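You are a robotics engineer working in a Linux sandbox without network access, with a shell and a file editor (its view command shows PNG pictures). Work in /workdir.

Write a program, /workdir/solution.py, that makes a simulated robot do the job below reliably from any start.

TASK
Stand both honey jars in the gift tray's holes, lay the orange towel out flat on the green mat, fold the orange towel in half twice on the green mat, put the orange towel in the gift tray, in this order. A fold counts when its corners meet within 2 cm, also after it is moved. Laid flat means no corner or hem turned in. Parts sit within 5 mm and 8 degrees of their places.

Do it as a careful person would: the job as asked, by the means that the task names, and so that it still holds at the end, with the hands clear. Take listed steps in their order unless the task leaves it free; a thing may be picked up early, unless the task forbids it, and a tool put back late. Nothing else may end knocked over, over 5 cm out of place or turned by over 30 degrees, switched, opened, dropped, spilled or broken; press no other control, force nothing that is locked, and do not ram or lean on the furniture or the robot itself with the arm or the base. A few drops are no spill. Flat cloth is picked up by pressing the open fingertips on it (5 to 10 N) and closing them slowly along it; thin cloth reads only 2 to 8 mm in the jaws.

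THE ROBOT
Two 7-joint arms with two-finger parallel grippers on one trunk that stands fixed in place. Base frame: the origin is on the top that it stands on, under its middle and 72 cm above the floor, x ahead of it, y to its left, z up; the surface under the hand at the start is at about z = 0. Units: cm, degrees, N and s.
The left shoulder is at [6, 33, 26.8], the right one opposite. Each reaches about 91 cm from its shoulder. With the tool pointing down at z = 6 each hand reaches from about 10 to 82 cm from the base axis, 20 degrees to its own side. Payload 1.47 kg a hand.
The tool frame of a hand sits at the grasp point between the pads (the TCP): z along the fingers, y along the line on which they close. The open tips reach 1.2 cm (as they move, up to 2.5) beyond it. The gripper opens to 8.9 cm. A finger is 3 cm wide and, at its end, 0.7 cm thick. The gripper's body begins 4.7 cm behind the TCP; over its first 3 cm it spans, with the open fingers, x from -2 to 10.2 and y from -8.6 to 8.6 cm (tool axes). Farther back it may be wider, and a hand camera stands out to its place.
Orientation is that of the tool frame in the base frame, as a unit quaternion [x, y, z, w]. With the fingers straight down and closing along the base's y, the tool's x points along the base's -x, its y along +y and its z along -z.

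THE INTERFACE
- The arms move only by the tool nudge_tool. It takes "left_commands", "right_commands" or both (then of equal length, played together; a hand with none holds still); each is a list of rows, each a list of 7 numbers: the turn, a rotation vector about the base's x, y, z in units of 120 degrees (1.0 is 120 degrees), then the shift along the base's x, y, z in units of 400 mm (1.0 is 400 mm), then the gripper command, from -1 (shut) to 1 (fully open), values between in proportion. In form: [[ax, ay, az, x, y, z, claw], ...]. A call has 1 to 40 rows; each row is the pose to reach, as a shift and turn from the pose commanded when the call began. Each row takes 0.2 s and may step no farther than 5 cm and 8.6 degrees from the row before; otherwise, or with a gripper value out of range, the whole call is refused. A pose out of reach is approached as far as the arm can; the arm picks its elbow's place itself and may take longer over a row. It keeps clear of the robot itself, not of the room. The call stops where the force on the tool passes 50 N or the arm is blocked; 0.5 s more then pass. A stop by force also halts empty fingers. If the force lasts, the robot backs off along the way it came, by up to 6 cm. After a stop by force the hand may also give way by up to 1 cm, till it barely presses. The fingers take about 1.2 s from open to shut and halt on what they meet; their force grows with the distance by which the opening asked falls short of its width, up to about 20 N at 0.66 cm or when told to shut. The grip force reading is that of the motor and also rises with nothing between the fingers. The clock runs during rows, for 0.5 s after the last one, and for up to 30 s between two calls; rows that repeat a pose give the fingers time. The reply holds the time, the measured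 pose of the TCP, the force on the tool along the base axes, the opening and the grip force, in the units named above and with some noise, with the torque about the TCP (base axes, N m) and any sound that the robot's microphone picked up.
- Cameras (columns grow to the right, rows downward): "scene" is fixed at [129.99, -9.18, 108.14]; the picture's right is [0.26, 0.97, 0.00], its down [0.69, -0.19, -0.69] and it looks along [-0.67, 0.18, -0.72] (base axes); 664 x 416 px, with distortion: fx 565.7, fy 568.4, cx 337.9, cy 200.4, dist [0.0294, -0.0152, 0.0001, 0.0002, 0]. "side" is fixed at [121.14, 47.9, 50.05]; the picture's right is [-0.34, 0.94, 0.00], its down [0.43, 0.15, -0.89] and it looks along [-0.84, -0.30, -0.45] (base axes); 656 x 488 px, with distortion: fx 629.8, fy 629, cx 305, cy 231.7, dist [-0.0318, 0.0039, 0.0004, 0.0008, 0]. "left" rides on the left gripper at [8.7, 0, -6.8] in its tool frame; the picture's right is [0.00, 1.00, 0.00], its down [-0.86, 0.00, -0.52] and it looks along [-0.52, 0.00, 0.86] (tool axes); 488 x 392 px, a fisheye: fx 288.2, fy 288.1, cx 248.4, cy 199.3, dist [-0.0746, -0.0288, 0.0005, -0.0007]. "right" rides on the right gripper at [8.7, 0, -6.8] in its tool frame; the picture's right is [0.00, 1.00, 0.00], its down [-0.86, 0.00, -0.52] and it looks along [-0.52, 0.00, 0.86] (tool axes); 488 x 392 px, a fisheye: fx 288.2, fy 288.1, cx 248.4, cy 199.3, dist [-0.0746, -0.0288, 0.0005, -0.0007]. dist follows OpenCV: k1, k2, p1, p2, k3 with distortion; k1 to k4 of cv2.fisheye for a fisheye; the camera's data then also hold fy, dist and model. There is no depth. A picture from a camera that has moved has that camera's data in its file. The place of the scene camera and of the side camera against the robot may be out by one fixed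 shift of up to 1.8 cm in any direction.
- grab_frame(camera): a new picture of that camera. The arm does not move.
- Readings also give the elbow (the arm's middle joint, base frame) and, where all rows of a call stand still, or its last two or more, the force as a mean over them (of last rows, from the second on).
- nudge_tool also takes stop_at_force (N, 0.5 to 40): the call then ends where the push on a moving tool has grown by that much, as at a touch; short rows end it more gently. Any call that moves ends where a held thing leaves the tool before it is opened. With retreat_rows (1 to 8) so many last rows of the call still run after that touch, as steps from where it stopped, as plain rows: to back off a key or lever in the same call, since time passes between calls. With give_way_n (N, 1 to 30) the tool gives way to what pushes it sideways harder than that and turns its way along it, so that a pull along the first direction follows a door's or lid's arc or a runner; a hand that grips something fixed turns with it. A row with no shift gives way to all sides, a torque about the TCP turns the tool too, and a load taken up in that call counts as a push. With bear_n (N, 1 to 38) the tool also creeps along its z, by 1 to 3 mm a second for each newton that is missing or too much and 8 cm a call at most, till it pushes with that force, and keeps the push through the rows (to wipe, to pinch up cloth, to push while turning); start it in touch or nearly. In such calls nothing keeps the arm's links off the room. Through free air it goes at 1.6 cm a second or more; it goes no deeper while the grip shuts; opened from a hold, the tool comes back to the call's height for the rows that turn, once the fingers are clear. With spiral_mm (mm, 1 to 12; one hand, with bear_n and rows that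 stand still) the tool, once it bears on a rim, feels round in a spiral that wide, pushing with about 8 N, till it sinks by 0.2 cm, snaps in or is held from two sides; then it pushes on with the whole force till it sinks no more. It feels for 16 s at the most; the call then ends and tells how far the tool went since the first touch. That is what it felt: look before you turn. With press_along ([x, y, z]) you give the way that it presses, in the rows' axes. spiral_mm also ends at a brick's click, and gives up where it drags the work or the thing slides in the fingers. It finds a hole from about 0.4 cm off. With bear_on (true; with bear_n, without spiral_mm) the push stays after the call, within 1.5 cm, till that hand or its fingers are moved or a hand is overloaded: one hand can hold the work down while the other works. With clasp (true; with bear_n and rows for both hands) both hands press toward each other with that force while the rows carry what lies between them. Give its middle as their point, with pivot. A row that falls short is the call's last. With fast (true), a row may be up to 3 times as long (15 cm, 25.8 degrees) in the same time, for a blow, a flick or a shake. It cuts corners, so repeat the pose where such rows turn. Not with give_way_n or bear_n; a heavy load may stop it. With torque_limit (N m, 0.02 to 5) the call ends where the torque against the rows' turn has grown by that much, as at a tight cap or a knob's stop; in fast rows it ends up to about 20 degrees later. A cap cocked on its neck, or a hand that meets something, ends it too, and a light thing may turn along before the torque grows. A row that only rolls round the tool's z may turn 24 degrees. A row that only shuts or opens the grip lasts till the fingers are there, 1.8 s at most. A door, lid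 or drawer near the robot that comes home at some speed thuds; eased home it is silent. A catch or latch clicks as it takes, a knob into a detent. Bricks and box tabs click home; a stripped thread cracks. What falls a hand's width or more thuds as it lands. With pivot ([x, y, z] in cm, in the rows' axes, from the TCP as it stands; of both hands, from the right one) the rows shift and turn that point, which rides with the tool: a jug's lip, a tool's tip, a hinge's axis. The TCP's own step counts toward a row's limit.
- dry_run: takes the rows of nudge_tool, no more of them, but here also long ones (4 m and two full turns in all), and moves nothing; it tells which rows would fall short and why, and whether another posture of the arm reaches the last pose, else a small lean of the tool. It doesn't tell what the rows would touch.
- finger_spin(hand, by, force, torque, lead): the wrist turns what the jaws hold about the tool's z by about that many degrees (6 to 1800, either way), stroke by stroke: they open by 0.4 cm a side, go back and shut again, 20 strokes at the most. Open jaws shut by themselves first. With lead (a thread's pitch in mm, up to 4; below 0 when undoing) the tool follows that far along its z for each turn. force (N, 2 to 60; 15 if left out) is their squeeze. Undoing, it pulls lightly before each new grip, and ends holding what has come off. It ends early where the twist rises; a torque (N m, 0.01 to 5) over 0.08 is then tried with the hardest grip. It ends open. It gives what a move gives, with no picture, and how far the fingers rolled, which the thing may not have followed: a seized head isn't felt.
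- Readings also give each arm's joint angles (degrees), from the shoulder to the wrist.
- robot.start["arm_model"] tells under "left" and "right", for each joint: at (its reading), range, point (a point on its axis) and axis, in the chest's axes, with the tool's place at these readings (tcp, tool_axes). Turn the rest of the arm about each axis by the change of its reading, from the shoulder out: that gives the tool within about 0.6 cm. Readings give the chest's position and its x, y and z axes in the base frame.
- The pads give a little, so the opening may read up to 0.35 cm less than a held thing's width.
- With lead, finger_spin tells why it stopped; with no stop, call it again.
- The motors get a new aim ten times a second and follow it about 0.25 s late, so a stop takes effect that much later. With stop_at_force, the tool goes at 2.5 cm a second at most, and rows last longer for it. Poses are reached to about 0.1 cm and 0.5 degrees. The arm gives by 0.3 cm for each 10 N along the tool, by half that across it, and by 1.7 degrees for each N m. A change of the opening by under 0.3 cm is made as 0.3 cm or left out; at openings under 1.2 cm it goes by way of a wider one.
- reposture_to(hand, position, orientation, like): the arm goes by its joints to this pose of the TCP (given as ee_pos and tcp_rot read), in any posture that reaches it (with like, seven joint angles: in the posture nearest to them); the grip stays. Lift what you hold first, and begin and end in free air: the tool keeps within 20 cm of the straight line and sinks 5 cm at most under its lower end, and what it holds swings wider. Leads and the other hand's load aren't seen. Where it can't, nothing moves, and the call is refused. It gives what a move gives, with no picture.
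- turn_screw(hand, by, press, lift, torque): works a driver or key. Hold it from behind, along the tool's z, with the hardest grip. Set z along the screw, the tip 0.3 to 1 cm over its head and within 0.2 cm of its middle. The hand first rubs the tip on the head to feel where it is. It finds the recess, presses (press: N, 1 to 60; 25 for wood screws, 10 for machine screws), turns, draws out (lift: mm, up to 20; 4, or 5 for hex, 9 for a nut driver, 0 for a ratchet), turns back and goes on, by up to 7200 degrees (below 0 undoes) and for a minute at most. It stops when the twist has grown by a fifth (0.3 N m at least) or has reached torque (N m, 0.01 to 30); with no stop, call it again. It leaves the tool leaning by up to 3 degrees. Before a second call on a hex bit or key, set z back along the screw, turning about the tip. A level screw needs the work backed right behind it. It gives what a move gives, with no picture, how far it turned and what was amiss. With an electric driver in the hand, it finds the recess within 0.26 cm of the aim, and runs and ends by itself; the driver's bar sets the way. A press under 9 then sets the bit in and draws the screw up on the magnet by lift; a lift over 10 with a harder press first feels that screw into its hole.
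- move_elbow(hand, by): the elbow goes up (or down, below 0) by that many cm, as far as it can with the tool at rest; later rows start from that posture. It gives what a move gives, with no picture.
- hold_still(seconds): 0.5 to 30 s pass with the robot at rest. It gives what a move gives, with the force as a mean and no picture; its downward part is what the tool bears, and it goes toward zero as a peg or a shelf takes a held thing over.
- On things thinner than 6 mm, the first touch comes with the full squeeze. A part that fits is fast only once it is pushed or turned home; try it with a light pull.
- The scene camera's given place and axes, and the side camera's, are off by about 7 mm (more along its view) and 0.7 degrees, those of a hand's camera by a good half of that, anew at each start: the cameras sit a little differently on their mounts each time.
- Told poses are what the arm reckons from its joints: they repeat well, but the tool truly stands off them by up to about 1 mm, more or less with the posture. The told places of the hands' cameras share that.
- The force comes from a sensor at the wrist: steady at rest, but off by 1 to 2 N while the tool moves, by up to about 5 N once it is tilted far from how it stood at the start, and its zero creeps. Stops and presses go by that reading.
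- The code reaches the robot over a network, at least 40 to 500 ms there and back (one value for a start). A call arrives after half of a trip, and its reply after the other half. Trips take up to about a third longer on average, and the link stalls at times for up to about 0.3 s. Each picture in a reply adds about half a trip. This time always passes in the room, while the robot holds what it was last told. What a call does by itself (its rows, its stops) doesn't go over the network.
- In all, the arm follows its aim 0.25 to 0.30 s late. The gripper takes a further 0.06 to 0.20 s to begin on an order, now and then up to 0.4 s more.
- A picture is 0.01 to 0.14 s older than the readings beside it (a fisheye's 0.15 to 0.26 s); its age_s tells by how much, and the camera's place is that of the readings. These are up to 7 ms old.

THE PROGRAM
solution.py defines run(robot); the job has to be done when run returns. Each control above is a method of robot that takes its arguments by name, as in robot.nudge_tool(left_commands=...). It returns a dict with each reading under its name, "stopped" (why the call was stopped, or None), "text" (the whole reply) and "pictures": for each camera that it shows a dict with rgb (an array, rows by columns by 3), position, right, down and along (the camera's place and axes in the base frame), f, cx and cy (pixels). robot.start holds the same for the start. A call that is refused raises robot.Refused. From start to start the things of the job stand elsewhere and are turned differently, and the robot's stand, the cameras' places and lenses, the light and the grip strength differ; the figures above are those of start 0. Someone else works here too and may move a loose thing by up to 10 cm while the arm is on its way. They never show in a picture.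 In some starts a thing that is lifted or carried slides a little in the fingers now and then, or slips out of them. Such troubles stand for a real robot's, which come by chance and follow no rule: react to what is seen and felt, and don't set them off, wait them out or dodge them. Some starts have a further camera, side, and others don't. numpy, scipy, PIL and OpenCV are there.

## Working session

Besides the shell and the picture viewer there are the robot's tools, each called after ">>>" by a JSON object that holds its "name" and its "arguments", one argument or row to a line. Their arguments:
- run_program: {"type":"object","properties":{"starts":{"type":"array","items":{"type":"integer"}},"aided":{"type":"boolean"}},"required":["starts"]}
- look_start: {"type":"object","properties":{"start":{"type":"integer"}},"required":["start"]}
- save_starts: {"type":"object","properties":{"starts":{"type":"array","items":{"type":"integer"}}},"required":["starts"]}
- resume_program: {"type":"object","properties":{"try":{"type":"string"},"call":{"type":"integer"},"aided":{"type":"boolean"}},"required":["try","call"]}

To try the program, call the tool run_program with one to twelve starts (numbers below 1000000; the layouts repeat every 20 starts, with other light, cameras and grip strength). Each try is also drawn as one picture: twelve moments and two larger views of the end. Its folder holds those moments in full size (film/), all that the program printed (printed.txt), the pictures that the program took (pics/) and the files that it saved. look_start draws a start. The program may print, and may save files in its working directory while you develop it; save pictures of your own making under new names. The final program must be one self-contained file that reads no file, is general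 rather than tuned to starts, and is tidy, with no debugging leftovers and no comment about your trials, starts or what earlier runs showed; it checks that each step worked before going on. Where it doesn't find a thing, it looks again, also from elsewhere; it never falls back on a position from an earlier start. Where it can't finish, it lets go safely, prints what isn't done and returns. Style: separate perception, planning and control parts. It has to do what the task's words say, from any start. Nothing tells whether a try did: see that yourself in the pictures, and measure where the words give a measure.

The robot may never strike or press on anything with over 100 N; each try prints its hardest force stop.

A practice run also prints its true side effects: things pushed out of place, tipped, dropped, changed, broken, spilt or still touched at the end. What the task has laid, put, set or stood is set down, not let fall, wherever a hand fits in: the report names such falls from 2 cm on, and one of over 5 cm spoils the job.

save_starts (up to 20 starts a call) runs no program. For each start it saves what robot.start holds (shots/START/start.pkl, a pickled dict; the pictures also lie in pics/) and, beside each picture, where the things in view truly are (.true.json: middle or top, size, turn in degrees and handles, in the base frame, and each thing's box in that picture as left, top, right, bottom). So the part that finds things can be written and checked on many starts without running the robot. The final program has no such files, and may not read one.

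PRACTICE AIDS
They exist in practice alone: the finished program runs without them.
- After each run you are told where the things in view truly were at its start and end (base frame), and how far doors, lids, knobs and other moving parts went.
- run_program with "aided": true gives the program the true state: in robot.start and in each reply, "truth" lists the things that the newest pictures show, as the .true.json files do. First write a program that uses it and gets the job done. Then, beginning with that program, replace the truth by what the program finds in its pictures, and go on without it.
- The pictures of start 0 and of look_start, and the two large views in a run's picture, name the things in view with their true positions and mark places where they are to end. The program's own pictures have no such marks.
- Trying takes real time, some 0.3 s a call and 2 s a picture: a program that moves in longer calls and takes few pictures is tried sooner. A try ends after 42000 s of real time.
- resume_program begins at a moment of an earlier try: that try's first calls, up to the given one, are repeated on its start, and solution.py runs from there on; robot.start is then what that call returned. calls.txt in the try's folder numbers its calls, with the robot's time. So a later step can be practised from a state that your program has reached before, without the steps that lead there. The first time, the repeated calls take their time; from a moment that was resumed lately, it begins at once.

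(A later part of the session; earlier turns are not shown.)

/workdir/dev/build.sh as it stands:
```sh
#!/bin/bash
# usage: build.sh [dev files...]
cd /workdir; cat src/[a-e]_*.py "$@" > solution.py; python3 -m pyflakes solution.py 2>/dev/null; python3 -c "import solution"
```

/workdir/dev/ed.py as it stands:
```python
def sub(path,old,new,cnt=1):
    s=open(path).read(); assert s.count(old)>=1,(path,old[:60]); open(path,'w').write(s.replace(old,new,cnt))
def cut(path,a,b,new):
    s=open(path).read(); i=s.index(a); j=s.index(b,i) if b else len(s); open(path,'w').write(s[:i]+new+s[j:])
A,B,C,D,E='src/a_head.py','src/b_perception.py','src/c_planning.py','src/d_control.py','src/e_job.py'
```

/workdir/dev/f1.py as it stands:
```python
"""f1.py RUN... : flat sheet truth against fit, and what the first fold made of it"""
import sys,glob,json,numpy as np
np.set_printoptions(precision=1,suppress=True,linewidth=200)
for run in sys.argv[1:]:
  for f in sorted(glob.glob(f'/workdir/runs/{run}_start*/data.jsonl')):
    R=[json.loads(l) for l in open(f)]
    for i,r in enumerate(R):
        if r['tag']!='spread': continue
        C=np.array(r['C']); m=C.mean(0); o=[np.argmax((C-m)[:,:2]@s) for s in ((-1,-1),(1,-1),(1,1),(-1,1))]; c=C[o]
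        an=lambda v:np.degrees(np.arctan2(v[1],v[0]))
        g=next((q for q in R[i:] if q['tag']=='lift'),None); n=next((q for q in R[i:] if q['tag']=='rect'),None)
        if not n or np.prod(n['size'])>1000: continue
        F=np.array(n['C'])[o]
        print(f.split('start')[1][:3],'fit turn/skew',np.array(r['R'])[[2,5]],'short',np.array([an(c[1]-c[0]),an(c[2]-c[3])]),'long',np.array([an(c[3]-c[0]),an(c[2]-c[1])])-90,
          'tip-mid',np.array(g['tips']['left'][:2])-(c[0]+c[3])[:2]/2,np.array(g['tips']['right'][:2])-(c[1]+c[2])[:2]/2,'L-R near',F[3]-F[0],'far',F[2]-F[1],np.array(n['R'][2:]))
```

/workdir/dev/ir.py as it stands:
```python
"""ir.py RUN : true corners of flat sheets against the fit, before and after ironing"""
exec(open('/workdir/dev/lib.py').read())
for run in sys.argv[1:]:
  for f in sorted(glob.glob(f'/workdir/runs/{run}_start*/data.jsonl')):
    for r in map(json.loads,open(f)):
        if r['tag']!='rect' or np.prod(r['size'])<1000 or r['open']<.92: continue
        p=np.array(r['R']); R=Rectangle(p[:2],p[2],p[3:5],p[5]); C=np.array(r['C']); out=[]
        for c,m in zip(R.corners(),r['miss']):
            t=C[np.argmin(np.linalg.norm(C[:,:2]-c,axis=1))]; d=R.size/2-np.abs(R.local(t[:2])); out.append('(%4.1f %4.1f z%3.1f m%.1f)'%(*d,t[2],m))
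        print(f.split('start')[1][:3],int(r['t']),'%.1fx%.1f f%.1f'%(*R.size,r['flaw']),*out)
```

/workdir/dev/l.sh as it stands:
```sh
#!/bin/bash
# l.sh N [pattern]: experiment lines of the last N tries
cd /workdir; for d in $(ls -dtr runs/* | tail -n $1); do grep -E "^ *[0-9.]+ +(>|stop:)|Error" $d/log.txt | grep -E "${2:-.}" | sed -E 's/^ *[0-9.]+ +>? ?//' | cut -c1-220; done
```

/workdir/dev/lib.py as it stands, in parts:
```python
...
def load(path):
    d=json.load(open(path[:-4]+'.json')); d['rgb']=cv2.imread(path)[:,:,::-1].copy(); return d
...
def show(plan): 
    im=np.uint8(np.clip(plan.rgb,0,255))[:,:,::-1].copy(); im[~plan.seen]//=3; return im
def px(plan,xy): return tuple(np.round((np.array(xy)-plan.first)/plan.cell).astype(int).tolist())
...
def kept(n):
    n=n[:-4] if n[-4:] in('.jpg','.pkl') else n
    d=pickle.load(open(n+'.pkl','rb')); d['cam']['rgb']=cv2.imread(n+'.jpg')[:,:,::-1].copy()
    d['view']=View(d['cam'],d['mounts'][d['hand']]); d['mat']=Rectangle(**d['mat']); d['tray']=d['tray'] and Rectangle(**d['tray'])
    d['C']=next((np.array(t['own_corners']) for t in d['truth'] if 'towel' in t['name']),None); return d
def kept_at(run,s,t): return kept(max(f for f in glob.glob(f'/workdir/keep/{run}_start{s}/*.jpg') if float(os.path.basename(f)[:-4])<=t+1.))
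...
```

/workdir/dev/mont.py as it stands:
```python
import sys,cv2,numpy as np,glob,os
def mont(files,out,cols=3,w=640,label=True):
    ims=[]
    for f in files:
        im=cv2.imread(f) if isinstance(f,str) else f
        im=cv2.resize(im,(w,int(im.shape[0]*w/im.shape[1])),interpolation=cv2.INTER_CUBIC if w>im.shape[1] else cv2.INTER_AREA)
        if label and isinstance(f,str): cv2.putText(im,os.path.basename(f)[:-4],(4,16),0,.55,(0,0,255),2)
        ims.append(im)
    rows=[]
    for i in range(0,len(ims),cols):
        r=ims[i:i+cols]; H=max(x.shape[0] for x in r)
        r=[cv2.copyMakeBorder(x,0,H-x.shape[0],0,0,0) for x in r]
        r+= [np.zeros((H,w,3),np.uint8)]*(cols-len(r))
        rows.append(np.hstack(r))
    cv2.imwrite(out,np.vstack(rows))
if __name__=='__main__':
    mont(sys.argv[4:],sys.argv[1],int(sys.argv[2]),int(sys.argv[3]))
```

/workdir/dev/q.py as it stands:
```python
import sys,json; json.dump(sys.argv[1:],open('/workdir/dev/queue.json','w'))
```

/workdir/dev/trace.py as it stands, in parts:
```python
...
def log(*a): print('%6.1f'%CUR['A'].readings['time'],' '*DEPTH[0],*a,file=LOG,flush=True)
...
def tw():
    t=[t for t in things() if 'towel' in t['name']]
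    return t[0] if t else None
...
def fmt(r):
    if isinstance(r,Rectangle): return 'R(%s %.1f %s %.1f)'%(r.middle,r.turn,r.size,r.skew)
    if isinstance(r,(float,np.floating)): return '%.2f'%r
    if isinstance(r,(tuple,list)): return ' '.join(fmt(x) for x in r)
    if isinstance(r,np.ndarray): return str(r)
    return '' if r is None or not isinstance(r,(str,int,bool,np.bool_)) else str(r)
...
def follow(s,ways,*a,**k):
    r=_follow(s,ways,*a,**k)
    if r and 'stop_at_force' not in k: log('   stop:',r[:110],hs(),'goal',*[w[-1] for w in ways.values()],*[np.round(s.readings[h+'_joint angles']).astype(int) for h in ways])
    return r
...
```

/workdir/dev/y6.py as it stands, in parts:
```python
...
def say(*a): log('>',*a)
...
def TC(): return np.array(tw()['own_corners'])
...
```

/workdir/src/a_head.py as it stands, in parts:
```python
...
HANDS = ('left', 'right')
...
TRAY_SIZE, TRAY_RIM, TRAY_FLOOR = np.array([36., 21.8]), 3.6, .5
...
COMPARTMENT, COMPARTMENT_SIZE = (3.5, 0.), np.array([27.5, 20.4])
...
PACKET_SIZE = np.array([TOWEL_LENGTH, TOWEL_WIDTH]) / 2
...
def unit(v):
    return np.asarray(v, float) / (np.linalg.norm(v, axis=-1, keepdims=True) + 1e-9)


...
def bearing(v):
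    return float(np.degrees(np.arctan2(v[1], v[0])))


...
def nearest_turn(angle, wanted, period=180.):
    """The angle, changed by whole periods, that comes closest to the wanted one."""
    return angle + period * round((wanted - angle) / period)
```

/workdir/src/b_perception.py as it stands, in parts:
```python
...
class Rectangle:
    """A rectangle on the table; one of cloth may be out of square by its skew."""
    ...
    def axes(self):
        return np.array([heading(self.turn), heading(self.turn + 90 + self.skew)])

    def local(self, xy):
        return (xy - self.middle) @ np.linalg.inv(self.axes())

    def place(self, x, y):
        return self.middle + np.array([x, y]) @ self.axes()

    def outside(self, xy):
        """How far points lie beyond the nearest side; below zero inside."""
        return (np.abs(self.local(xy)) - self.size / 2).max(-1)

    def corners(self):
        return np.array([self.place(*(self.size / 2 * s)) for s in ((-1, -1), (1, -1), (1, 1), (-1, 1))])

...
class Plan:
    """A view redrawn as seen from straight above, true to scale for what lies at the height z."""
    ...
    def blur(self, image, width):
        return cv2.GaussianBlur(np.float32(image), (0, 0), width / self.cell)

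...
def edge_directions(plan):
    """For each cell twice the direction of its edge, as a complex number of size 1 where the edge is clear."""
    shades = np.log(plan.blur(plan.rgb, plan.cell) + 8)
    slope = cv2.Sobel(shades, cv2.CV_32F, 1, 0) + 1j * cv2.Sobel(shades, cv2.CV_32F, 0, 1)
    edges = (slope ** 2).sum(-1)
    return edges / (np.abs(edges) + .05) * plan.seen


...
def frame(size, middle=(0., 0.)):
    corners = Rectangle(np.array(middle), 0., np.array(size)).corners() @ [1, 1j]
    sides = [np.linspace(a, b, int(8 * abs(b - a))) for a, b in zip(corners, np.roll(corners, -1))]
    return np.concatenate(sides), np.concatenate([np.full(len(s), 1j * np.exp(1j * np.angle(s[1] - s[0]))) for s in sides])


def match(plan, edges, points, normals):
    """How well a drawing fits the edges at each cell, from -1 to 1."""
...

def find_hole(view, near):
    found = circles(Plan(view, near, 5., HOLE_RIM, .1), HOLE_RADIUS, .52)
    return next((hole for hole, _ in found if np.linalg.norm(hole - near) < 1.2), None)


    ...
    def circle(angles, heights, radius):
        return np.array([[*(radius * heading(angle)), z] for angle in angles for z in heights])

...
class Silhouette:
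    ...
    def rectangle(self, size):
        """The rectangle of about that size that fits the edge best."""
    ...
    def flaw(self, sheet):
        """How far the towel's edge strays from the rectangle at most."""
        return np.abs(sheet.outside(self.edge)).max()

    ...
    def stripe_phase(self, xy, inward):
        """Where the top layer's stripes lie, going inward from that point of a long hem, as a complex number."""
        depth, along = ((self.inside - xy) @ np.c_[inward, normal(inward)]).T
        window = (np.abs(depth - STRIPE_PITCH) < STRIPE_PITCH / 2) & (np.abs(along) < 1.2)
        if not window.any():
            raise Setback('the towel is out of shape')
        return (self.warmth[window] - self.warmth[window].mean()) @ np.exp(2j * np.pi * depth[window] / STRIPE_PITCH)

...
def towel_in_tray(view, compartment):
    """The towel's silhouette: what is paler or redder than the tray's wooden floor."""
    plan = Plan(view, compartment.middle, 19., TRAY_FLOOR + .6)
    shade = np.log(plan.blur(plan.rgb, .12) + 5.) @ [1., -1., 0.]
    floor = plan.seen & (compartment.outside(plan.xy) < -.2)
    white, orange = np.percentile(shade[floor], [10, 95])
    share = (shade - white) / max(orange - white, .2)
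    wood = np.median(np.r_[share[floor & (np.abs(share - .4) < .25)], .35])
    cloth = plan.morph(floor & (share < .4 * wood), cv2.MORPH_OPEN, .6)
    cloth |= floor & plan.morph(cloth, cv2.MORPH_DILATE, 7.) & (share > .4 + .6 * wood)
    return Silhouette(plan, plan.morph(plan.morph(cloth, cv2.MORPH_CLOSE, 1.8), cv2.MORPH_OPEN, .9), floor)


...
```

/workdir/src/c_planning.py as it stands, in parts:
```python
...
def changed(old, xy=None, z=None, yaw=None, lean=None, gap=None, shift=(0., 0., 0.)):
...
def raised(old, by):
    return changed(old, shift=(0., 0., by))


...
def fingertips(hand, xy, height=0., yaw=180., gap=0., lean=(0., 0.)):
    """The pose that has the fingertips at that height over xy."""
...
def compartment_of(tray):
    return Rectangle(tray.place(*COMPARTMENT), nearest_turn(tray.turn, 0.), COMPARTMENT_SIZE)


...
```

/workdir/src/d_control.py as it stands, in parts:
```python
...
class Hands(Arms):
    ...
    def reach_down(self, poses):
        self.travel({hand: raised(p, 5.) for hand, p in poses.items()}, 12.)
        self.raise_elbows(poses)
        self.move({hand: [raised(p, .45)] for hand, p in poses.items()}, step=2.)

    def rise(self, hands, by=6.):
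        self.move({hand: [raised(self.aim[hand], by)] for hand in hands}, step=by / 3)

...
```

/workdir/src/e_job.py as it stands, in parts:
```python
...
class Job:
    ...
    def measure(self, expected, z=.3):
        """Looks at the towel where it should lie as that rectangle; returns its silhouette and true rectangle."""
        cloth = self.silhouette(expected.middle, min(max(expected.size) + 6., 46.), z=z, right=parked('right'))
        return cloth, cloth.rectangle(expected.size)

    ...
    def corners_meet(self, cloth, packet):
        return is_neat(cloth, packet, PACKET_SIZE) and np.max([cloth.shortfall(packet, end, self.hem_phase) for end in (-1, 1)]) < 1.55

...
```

```bash
cd /workdir && cat > dev/pk.py <<'EOF'
"""pk.py RUN : true corners (top layer first) of folded states, inward from the fitted outline"""
exec(open('/workdir/dev/lib.py').read())
for run in sys.argv[1:]:
  for f in sorted(glob.glob(f'/workdir/runs/{run}_start*/data.jsonl')):
    o=None; L=[l.split() for l in open(f.replace('data.jsonl','log.txt')) if 'shortfall' in l]
    for r in map(json.loads,open(f)):
        C=np.array(r['C'])
        if r['tag']=='spread': o=[np.argmax((C-C.mean(0))[:,:2]@s) for s in ((-1,1),(-1,-1),(1,-1),(1,1))]
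        if r['tag']!='rect' or np.prod(r['size'])>1000 or o is None: continue
        p=np.array(r['R']); R=Rectangle(p[:2],p[2],p[3:5],p[5]); sf=[w[2:4] for w in L if abs(float(w[0])-r['t'])<.2][:1]
        if np.prod(r['size'])<500 and not sf: continue
        if np.prod(r['size'])>500 and last>500 and last<1000: continue
        last=np.prod(r['size'])
        print(f.split('start')[1][:3],int(r['t']),'F1' if last>500 else 'F2',*['(%4.1f %4.1f z%3.1f)'%(*(R.size/2-np.abs(R.local(t[:2]))),t[2]) for t in C[o]],*sum(sf,[]))
EOF
sed -i 's/    o=None;/    o=None; last=0;/; s/for s in ((-1,1),(-1,-1),(1,-1),(1,1))\]/&; last=0/' dev/pk.py; python3 dev/pk.py 102
```

```text
120 390 F1 ( 0.3  1.0 z0.5) (-0.1 -0.0 z0.7) ( 0.2  0.5 z0.1) ( 0.3  0.1 z0.3)
120 485 F2 ( 0.1  1.9 z0.6) ( 0.7  0.4 z1.6) ( 0.8  0.4 z0.6) ( 0.5  0.7 z0.3) 1.58 -0.08
120 506 F2 ( 0.1  1.6 z0.7) ( 0.7  0.3 z1.3) ( 0.8  0.4 z0.5) ( 0.5  0.7 z0.2) 1.28 0.00
120 874 F1 ( 0.1  1.2 z0.4) ( 0.1 -0.1 z1.1) ( 0.2  0.5 z0.1) ( 0.4 -0.2 z0.1)
120 1012 F2 ( 0.2  1.8 z1.1) ( 0.4  0.7 z2.3) ( 0.7  0.7 z1.5) (-0.0  0.9 z0.4) 1.91 0.16
120 1030 F2 ( 0.4  1.4 z1.3) ( 0.3  0.6 z2.0) ( 0.4  0.6 z1.3) (-0.0  1.1 z0.4) 1.52 0.58
121 344 F1 ( 0.3  0.7 z0.9) ( 0.3 -0.2 z1.1) (-0.0  0.7 z0.9) ( 1.0  0.4 z1.4)
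121 440 F2 ( 0.5  1.3 z1.3) ( 0.6  0.2 z1.7) (-0.0  0.3 z0.2) ( 1.1  0.6 z0.1) 1.19 0.63
123 513 F1 ( 0.4  1.1 z0.3) ( 0.2 -0.0 z0.1) ( 0.1  0.3 z0.4) ( 0.5 -0.3 z0.7)
123 609 F2 ( 0.3  1.2 z0.8) ( 0.2  0.0 z0.6) ( 0.1  0.0 z0.4) ( 0.6  0.6 z0.1) 1.34 0.58
123 697 F2 ( 0.5  0.7 z1.2) (-0.2  0.2 z1.0) (-0.4  0.3 z0.9) ( 0.0  0.8 z0.6) 0.84 0.96
123 711 F2 ( 0.4  0.4 z1.2) (-0.2  0.1 z1.0) (-0.4  0.2 z0.9) (-0.0  0.7 z0.6) 0.75 1.31
123 725 F2 ( 0.4  0.3 z1.2) (-0.2  0.2 z1.0) (-0.4  0.3 z0.9) ( 0.0  0.7 z0.6) 0.56 1.20
125 628 F1 ( 1.0  1.5 z2.3) (-0.1 -0.2 z0.1) ( 0.0  0.7 z0.1) ( 0.3 -0.2 z1.4)
125 723 F2 ( 0.6  1.9 z2.5) ( 0.6 -0.3 z0.7) ( 0.7  0.0 z0.5) ( 0.7  0.4 z0.1) 1.91 -0.19
128 414 F1 ( 0.7 -0.1 z0.2) ( 0.3  0.1 z0.1) ( 0.3  0.0 z0.1) ( 0.5  0.4 z0.6)
129 841 F1 ( 0.2  0.8 z1.1) ( 0.1 -0.1 z0.1) ( 0.4  0.3 z0.4) ( 0.2  0.3 z0.6)
129 944 F2 (-0.1  2.7 z1.7) ( 0.6 -0.1 z0.1) ( 0.8  0.2 z0.1) ( 0.5  0.6 z0.1) 2.55 -0.69
129 967 F2 ( 0.1  1.4 z1.7) ( 0.5 -0.1 z0.1) ( 0.8  0.1 z0.1) ( 0.4  0.6 z0.1) 1.39 0.31
131 382 F1 ( 0.3  0.9 z0.5) ( 0.1 -0.2 z0.3) ( 0.2  0.5 z0.4) ( 0.9  0.4 z1.8)
131 477 F2 ( 0.2  1.9 z1.1) ( 0.3 -0.0 z1.4) (-0.0 -0.0 z0.3) ( 0.5  0.3 z0.1) 1.94 -0.38
131 498 F2 ( 0.3  0.9 z1.0) ( 0.1 -0.1 z0.9) (-0.2  0.1 z0.4) ( 0.3  0.4 z0.1) 1.11 0.34
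131 900 F1 ( 0.2  0.3 z1.2) ( 0.1 -0.1 z0.9) ( 0.4  0.1 z0.3) ( 0.4  0.0 z0.6)
131 996 F2 ( 0.3  0.7 z1.8) ( 0.5 -0.1 z1.5) ( 0.6  0.1 z0.1) ( 0.4  0.6 z0.1) 0.98 0.97
132 648 F1 ( 1.4  1.1 z2.6) ( 0.4  0.1 z0.1) ( 0.8 -0.1 z0.9) ( 0.9  0.5 z0.8)
134 366 F1 ( 0.3  0.8 z0.3) ( 0.3 -0.1 z0.1) ( 0.2  0.8 z1.4) ( 0.5  0.0 z1.3)
134 461 F2 ( 0.3  1.3 z1.1) ( 0.3  0.1 z1.2) (-0.1  0.2 z0.2) ( 0.4  0.6 z0.1) 1.09 0.59
134 560 F2 (-0.0  0.4 z1.5) (-0.3  0.0 z1.4) (-0.9  0.5 z0.7) (-0.3  0.9 z0.6) 0.29 1.64
134 592 F2 ( 0.0  0.4 z1.5) (-0.4  0.2 z1.3) (-1.0  0.6 z0.7) (-0.4  1.1 z0.6) 0.19 1.23
134 606 F2 ( 0.0  0.4 z1.5) (-0.4  0.2 z1.3) (-1.0  0.6 z0.8) (-0.4  1.1 z0.6) 0.19 1.07
```

```bash
cd /workdir && python3 dev/f1.py 102; grep -h stripes runs/102_start1{20,21,23,25,28,29,31,32,34}/log.txt | awk '{printf "%s:%s ",$1,$3}'
```

```text
120 fit turn/skew [ 1.4 -1. ] short [1.1 2.4] long [0.7 0.4] tip-mid [1.3 0.1] [-0.9  0. ] L-R near [-0.4 -1.  -0.2] far [-0.1 -0.4  0.2] [ 0.5 21.5 32.   0. ]
120 fit turn/skew [ 0.6 -1.4] short [1.7 0.4] long [-1.7 -1.2] tip-mid [ 1.2 -0.5] [-0.5 -0.4] L-R near [ 0.  -1.3 -0.7] far [-0.2 -0.7  0. ] [ 0.7 21.5 31.8 -0.4]
121 fit turn/skew [ 2.  -0.7] short [0.9 1.7] long [1.5 1.5] tip-mid [ 1.3 -0.3] [-1.2  0.2] L-R near [ 0.  -0.9 -0.2] far [-1.  -0.3  0.5] [ 0.3 21.6 31.9 -0.1]
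123 fit turn/skew [ 2.  -1.1] short [0.9 2.4] long [0.8 0.8] tip-mid [1.5 0. ] [-1.1  0.4] L-R near [-0.2 -1.1  0.2] far [-0.4 -0.6  0.3] [ 0.1 21.5 31.9 -0. ]
125 fit turn/skew [ 2.3 -1.5] short [2.6 3.9] long [0.3 0.7] tip-mid [1.2 0.5] [-1.2  0.1] L-R near [-1.1 -1.7  2.2] far [-0.3 -0.9  1.3] [-0.8 21.5 32.   0.7]
128 fit turn/skew [-0.9  1.1] short [ 0.7 -0.9] long [ 0.5 -0.3] tip-mid [1.6 0.2] [-0.9  0.1] L-R near [-0.4  0.2  0.1] far [-0.2  0.4  0.5] [ 0.1 21.6 31.3 -0.2]
129 fit turn/skew [ 3.1 -1.1] short [2.4 4.1] long [2.9 3.1] tip-mid [ 1.3 -0.2] [-1.1 -0.2] L-R near [-0.1 -0.9  1. ] far [0.2 0.  0.2] [ 0.5 21.5 31.7 -0.3]
131 fit turn/skew [ 1.4 -0.9] short [0.7 1.1] long [0.1 0.9] tip-mid [ 1.6 -0. ] [-0.9  0.4] L-R near [-0.2 -1.1  0.2] far [-0.7 -0.1  1.4] [ 0.2 21.5 32.   0.2]
131 fit turn/skew [ 1.8 -0.3] short [2.  1.8] long [1.5 1.7] tip-mid [1.8 0. ] [-1.   0.1] L-R near [-0.1 -0.4  0.3] far [ 0.  -0.1  0.3] [ 0.4 21.5 31.5  0.2]
132 fit turn/skew [1.  0.7] short [2.4 1.5] long [1.2 1.5] tip-mid [1.3 0.5] [-1.   0.2] L-R near [-1.  -1.   2.5] far [-0.1  0.6 -0.1] [ 0.5 21.7 31.4 -0.3]
134 fit turn/skew [ 2.  -1.1] short [1.1 2.2] long [0.9 1.1] tip-mid [ 1.5 -0. ] [-1.   0.2] L-R near [ 0.  -0.9  0.2] far [-0.3 -0.8 -0.1] [ 0.  21.5 32.1  0.1]
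248.7:-65 704.6:-76 201.2:-64 724.6:77 369.1:-61 208.8:-82 464.5:-62 251.9:57 656.6:41 515.8:-76 686.4:-58 246.0:-66 721.2:-59 294.6:-58 359.5:-56 497.3:49 224.5:-77 
```

```bash
cd /workdir
cat > dev/cn.py <<'EOF'
"""cn.py RUN start:time ... : call number of the picture taken last before that time"""
import pickle,glob,os,sys
for a in sys.argv[2:]:
    s,t=a.split(':'); f=max(f for f in glob.glob(f'/workdir/keep/{sys.argv[1]}_start{s}/*.pkl') if float(os.path.basename(f)[:-4])<=float(t)+1)
    print(a,pickle.load(open(f,'rb'))['call'])
EOF
python3 dev/cn.py 102 131:330 128:414 134:318; sed -n 130,134p runs/102_start131/calls.txt | cut -c1-100
cat >> dev/y6.py <<'EOF'
def flat():
    C=TC()[:,:2]; cloth,R=J.measure(Rectangle(C.mean(0),0.,np.array([31.5,43.])))
    J.hem_phase=sum(cloth.stripe_phase(R.place(-R.size[0]/2,y),R.axes()[0]) for y in (-8.,0.,8.))
    say('flat',fmt(R),'flaw %.1f open %.2f top %.1f'%(cloth.flaw(R),tw()['lies_open'],tw()['top_z']),'diag %.1f %.1f'%(np.linalg.norm(C[0]-C[2]),np.linalg.norm(C[1]-C[3]))); return R
def unshear(R,by,force=4.):
    a,b=R.place(-12,17),R.place(12,-17); d=unit(b-a); yaw=nearest_turn(bearing(d)+90,180.)
    H.reach_down({'left':fingertips('left',a,0.,yaw),'right':fingertips('right',b,0.,yaw)})
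    H.follow({h:[H.aim[h]]*3+[changed(H.aim[h],shift=(*(k*d*by/2),0.))]*2 for h,k in zip(HANDS,(-1,1))},step=.3,bear_n=force,press_along=[0,0,-1])
    C=TC(); say('pulled diag %.1f %.1f'%(np.linalg.norm(C[0]-C[2]),np.linalg.norm(C[1]-C[3])),H.readings['left_wrist_force'],H.readings['right_wrist_force'])
    H.rise(HANDS)
def inward(R,tag): say(tag,*['(%4.1f %4.1f z%3.1f)'%(*(R.size/2-np.abs(R.local(t[:2]))),t[2]) for t in TC()[ORDER]])
def order():
    global ORDER; C=TC(); ORDER=[np.argmax((C-C.mean(0))[:,:2]@s) for s in ((-1,1),(-1,-1),(1,-1),(1,1))]
def reverse(R,side,gaps=(2.6,4.4,3.2,4.8),root=4.8,force=6.):
    hand=HANDS[side<0]; tip=R.place(R.size[0]/2,side*R.size[1]/2); u=-unit(np.array([1,side])@R.axes()); yaw=nearest_turn(bearing(u)+90.,180.)
    W=[raised(fingertips(hand,tip+(root-g/2)*u,.2,yaw,g),.45) for g in gaps]
    H.reach_down({hand:raised(W[0],-.45)})
    H.follow({hand:[W[0]]*2+[p for a,b in zip(W,W[1:]) for p in np.linspace(a,b,6)]},bear_n=force,press_along=[0,0,-1]); H.rise([hand]); inward(R,'reversed %d'%side)
EOF
dev/build.sh dev/trace.py dev/y6.py; python3 dev/q.py "restore('102_start131');order();R=flat();unshear(R,2.5,5.);R=flat();unshear(R,3.,8.);R=flat();F=J.fold(R,False);inward(F,'F1');reverse(F,-1);reverse(F,1);F=J.measure(F,.6)[1];inward(F,'F1')"
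```

```text
131:330 133
128:414 148
134:318 135
130 319.7 s nudge_tool
131 323.4 s nudge_tool
132 324.7 s nudge_tool
133 326.2 s nudge_tool
134 330.7 s nudge_tool
```

```bash
cd /workdir && sed -n 134,138p runs/102_start131/calls.txt; sed -n 212,217p runs/102_start120/calls.txt; grep -c grab runs/102_start131/calls.txt; grep -c dry runs/102_start131/calls.txt
cat > dev/cn.py <<'EOF'
"""cn.py RUN start:time ... : call number of the picture taken last before that time"""
import sys
for a in sys.argv[2:]:
    s,t=a.split(':'); print(a,[l.split()[:2] for l in open(f'/workdir/runs/{sys.argv[1]}_start{s}/calls.txt') if 'grab' in l and float(l.split()[1])<=float(t)+1][-1])
EOF
```

```text
134 330.7 s nudge_tool
135 330.8 s grab_frame
136 336.4 s nudge_tool
137 337.7 s nudge_tool
138 342.6 s nudge_tool
212 506.2 s nudge_tool
213 506.2 s grab_frame
214 510.6 s nudge_tool
215 510.7 s grab_frame
216 515.6 s nudge_tool
217 515.7 s grab_frame
59
2
```

>>> {"name": "resume_program", "arguments": {
  "try": "102_start131",
  "call": 135,
  "aided": true
}}

```text
start 131: the program ran to its end; ended at 447 s after 42 calls; force stops 0; side effects: none; picture: runs/106_start131/film.png
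truly, at the start (base frame, cm): little honey jar middle [34.2, 24.0, 3.8], turned 64.0 degrees; little honey jar middle [38.9, 32.5, 3.8], turned 115.0 degrees; orange towel middle [44.5, -17.0, 2.1], its own corners [[33.7, -26.2, 0.6], [35.3, -17.8, 0.1], [56.4, -11.7, 0.7], [40.2, -21.2, 5.6]], 20% lying open; green mat top [35.0, 15.5, 0.0], turned 90.0 degrees; gift tray top [42.5, 53.0, 0.5], turned 90.0 degrees; gift tray middle [39.0, 53.0, 1.8], turned 90.0 degrees
truly, at the end (base frame, cm): little honey jar middle [24.8, 46.1, 4.3], turned 116.0 degrees; little honey jar middle [24.8, 60.0, 4.3], turned 156.0 degrees; orange towel middle [45.1, 7.8, 0.2], its own corners [[55.1, -7.7, 1.3], [55.4, 23.8, 0.3], [55.5, 23.5, 0.1], [55.3, -8.2, 0.7]], 50% lying open; green mat top [35.0, 15.5, 0.0], turned 90.0 degrees; gift tray top [42.5, 53.0, 0.5], turned 90.0 degrees
```

```bash
cd /workdir; dev/l.sh 1
```

```text
flat R([39.2 14.8] 1.4 [31.4 43.1] -0.9) flaw 0.4 open 0.98 top 1.1 diag 52.9 52.6
pulled diag 52.0 54.3 [1.1, -1.3, 5.0] [-0.8, 1.5, 4.5]
flat R([39.5 14.6] -0.3 [31.1 43.2] 1.9) flaw 0.5 open 0.98 top 1.2 diag 51.8 53.4
pulled diag 50.2 55.0 [1.5, -2.1, 7.7] [-1.4, 2.8, 8.2]
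flat R([40.2 13.7] -2.0 [30.5 42.2] 5.1) flaw 0.9 open 0.94 top 1.2 diag 49.9 53.4
F1 ( 0.6 -0.1 z0.2) ( 0.3  0.1 z0.1) ( 0.5 -0.5 z0.9) ( 1.0  0.6 z1.6)
reversed -1 ( 0.6 -0.0 z0.2) ( 0.3  0.1 z0.1) ( 0.1 -0.5 z0.6) ( 0.4 -0.0 z1.3)
reversed 1 (-0.0 -0.4 z0.3) (-0.1 -0.1 z0.1) (-0.0 -0.4 z0.7) ( 0.2  0.1 z1.3)
F1 ( 0.1 -0.1 z0.3) ( 0.0  0.2 z0.1) ( 0.2 -0.4 z0.7) ( 0.4  0.1 z1.3)
```

```bash
cd /workdir && cat dev/sil.py; python3 - <<'EOF'
exec(open('/workdir/dev/lib.py').read())
ims=[]
for s,t in ((120,567),(121,500),(123,665),(129,1035),(131,567),(134,529)):
    d=kept_at('102',s,t); cp=compartment_of(d['tray']); v=d['view']
    plan = Plan(v, cp.middle, 19., TRAY_FLOOR + .6)
    L=np.log(plan.blur(plan.rgb,.12)+5.); shade=L@[1.,-1.,0.]; floor=plan.seen&(cp.outside(plan.xy)<-.2)
    c=towel_in_tray(v,cp); im=show(plan)
    for p in c.outline: cv2.circle(im,px(plan,p),0,(255,0,0))
    for p in cp.corners(): cv2.circle(im,px(plan,p),2,(0,255,0))
    out=[im]
    for w in ([1,-1,0],[1,0,-1],[0,1,-1]):
        sh=L@np.array(w,float); a,b=np.percentile(sh[floor],[10,95]); out.append(cv2.applyColorMap(np.uint8(np.clip((sh-a)/(b-a)/.6,0,1)*255),cv2.COLORMAP_JET))
    ims.append(np.vstack([o[40:-40] for o in out]))
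cv2.imwrite('dev/m.png',np.hstack(ims))
EOF
```

```text
"""sil.py cols w RUN_start:time[:kind] : silhouettes with fitted rectangle; kind 0 flat,1 F1,2 F2"""
LAST=[0]
exec(open('/workdir/dev/lib.py').read())
ims=[]
for a in sys.argv[3:]:
    s,t,*k=a.split(':'); d=kept_at(*s.split('_'),float(t)); k=int(k[0]) if k else 0
    size=np.array([(31.5,43),(21.5,31.5),(15.75,21.5),(21.5,15.75),(21.5,15.75)][k]); z=.6 if k else .3
    if k==4: T=d['tray']; S=towel_in_tray(d['view'],Rectangle(T.place(*COMPARTMENT),T.turn,COMPARTMENT_SIZE)); z=1.1
    else: S=towel_on_mat(d['view'],d['mat'],d['brink'],z)
    R=S.rectangle(size); reach=size.max()/2+4
    p=Plan(d['view'],R.middle,reach,z,reach/300); im=show(p)
    for q,e in zip(S.edge,R.outside(S.edge)): cv2.circle(im,px(p,q),1 if abs(e)<.8 else 2,(0,255,255) if abs(e)<.8 else (0,0,255),-1)
    cv2.polylines(im,[np.array([px(p,c) for c in R.corners()])],True,(255,0,255),1)
    for q in ([] if d['C'] is None else d['C']): cv2.circle(im,px(p,q[:2]),4,(255,0,0),-1)
    cv2.putText(im,'%s %s f%.1f'%(a,R.size.round(1),S.flaw(R)),(4,20),0,.7,(0,0,255),2); ims.append(im)
mont(ims,'/workdir/dev/m.png',int(sys.argv[1]),int(sys.argv[2]))
```

View /workdir/dev/m.png

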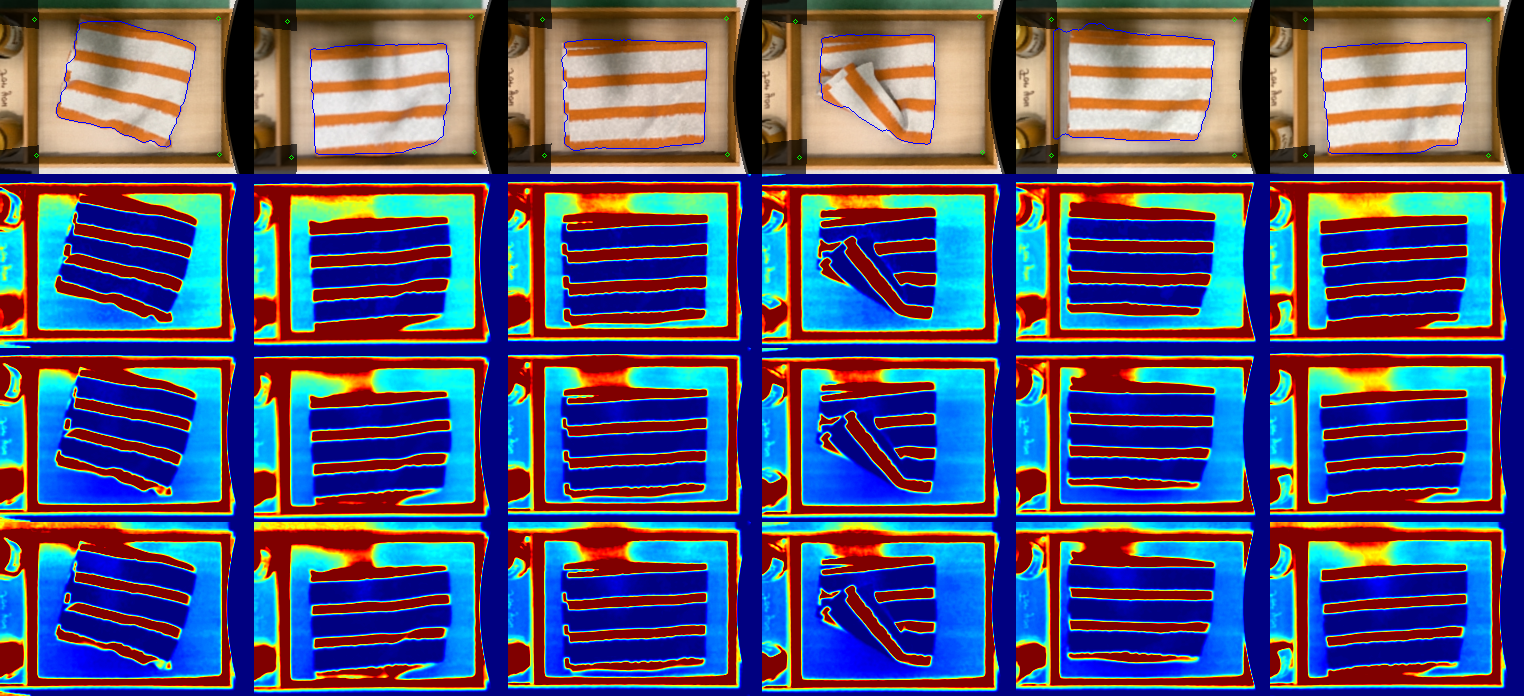

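```bash
cd /workdir && python3 - <<'EOF'
exec(open('dev/ed.py').read())
sub(B,"def find_hole(view, near):",'''def find_compartment(view, rough):
    """The tray's compartment by the edges of its floor, from close above."""
    plan, spin = Plan(view, rough.middle, 19., TRAY_FLOOR), np.exp(1j * np.radians(rough.turn))
    score = match(plan, edge_directions(plan), *(part * spin for part in frame(COMPARTMENT_SIZE)))
    return replace(rough, middle=plan.xy[np.unravel_index(score.argmax(), score.shape)]) if score.max() > .45 else None


def find_hole(view, near):''')
sub(B,"(share > .4 + .6 * wood)","(share > .52 + .48 * wood)")
EOF
cat > dev/tr.py <<'EOF'
"""tr.py RUN : packets in the tray against the truth"""
exec(open('/workdir/dev/lib.py').read())
for f in sorted(glob.glob(f'/workdir/keep/{sys.argv[1]}_start*/*.pkl')):
    d=pickle.load(open(f,'rb'))
    if abs(d['cam']['position'][2]-31)>.6 or d['cam']['position'][1]<38: continue
    d=kept(f); T={t['name']+('t' if 'top' in t else ''):t for t in d['truth']}
    tw=next((t for t in d['truth'] if 'towel' in t['name']),None); top=next(t['top'] for t in d['truth'] if 'tray' in t['name'] and 'top' in t)
    if not tw or tw['centre'][1]<35: continue
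    r=compartment_of(d['tray']); cp=find_compartment(d['view'],r); c=towel_in_tray(d['view'],cp); R=c.rectangle(PACKET_SIZE)
    print(f[-14:-6],'rough',r.middle-top[:2],'fine',cp.middle-top[:2],'off',R.middle-cp.middle,'true',np.array(tw['centre'][:2])-top[:2],R.size,'%.1f f%.1f'%(R.turn,c.flaw(R)))
EOF
python3 dev/tr.py 102
```

```text
120/0567 rough [-0.43 -0.31] fine [-0.08 -0.41] off [-0.39 -1.  ] true [-0.3 -1. ] [17.72 15.89] 15.3 f0.9
120/0595 rough [-0.4  -0.06] fine [-0.2  -0.46] off [-0.3  -0.96] true [-0.3 -1. ] [17.75 15.88] 15.1 f1.0
120/1086 rough [-0.39 -0.  ] fine [-0.04 -0.4 ] off [-1.06  1.14] true [-1.3  1.1] [19.64 14.64] -6.6 f1.7
120/1116 rough [-0.39 -0.  ] fine [-0.04 -0.4 ] off [-0.79  0.85] true [-1.2  0.8] [20.1  14.59] -1.7 f1.3
120/1146 rough [-0.39 -0.  ] fine [-0.19 -0.55] off [-0.61  0.27] true [-1.1  0.3] [19.99 16.04] 10.8 f1.8
121/0500 rough [-0.2  -0.47] fine [ 0.   -0.27] off [-0.3   1.68] true [-0.9  1.2] [20.18 16.13] -2.7 f1.8
121/0530 rough [-0.2  -0.47] fine [ 0.   -0.42] off [-0.15  0.98] true [-0.7  0.5] [20.38 15.8 ] -4.3 f1.4
121/0559 rough [-0.2  -0.47] fine [ 0.   -0.42] off [-0.16  0.77] true [-0.7  0.3] [20.25 15.81] -2.6 f1.3
121/0588 rough [-0.2  -0.47] fine [ 0.   -0.42] off [-0.11  0.69] true [-0.7  0.2] [20.27 15.81] -2.1 f1.3
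121/0615 rough [-0.18 -0.38] fine [ 0.17 -0.33] off [-0.27  0.62] true [-0.7  0.2] [20.28 15.84] -2.1 f1.3
123/0665 rough [-0.23  0.  ] fine [-0.03 -0.25] off [-0.23  1.31] true [-0.5  0.8] [21.11 15.94] -0.3 f0.6
123/0697 rough [-0.23  0.  ] fine [-0.03 -0.25] off [-0.21  1.22] true [-0.4  0.7] [21.23 15.99] -0.1 f0.6
123/0711 rough [-0.23  0.  ] fine [-0.03 -0.25] off [-0.17  1.15] true [-0.4  0.6] [21.27 15.9 ] -0.5 f0.6
123/0725 rough [-0.23  0.  ] fine [-0.03 -0.25] off [-0.19  1.01] true [-0.4  0.5] [21.35 15.83] -0.8 f0.5
129/1035 rough [-0.63 -0.22] fine [ 0.02 -0.17] off [-2.24 -0.5 ] true [-1.3 -0.8] [16.78 14.55] 1.3 f3.6
131/0567 rough [-1.22 -0.03] fine [-0.42 -0.28] off [-1.42  0.17] true [-2.2 -0.4] [21.14 15.81] 3.6 f1.0
131/0606 rough [-0.83 -0.02] fine [-0.03 -0.27] off [-1.61  0.19] true [-2.2 -0.4] [21.09 15.85] 3.4 f1.5
131/1059 rough [-0.16  0.19] fine [ 0.04 -0.21] off [-1.08 -0.47] true [-0.5 -0.4] [16.92 14.47] 9.6 f3.4
134/0529 rough [-0.36 -0.13] fine [-0.01 -0.38] off [-0.63  1.78] true [-1.2  1.4] [21.02 15.86] -2.5 f1.5
134/0560 rough [-0.36 -0.13] fine [-0.01 -0.38] off [-0.65  1.45] true [-1.2  1. ] [21.09 15.91] -2.1 f1.3
134/0592 rough [-0.36 -0.13] fine [-0.01 -0.53] off [-0.61  1.46] true [-1.1  0.9] [21.02 15.95] -1.2 f1.3
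134/0606 rough [-0.36 -0.13] fine [-0.01 -0.53] off [-0.61  1.46] true [-1.1  0.9] [21.03 15.93] -1.1 f1.3
```

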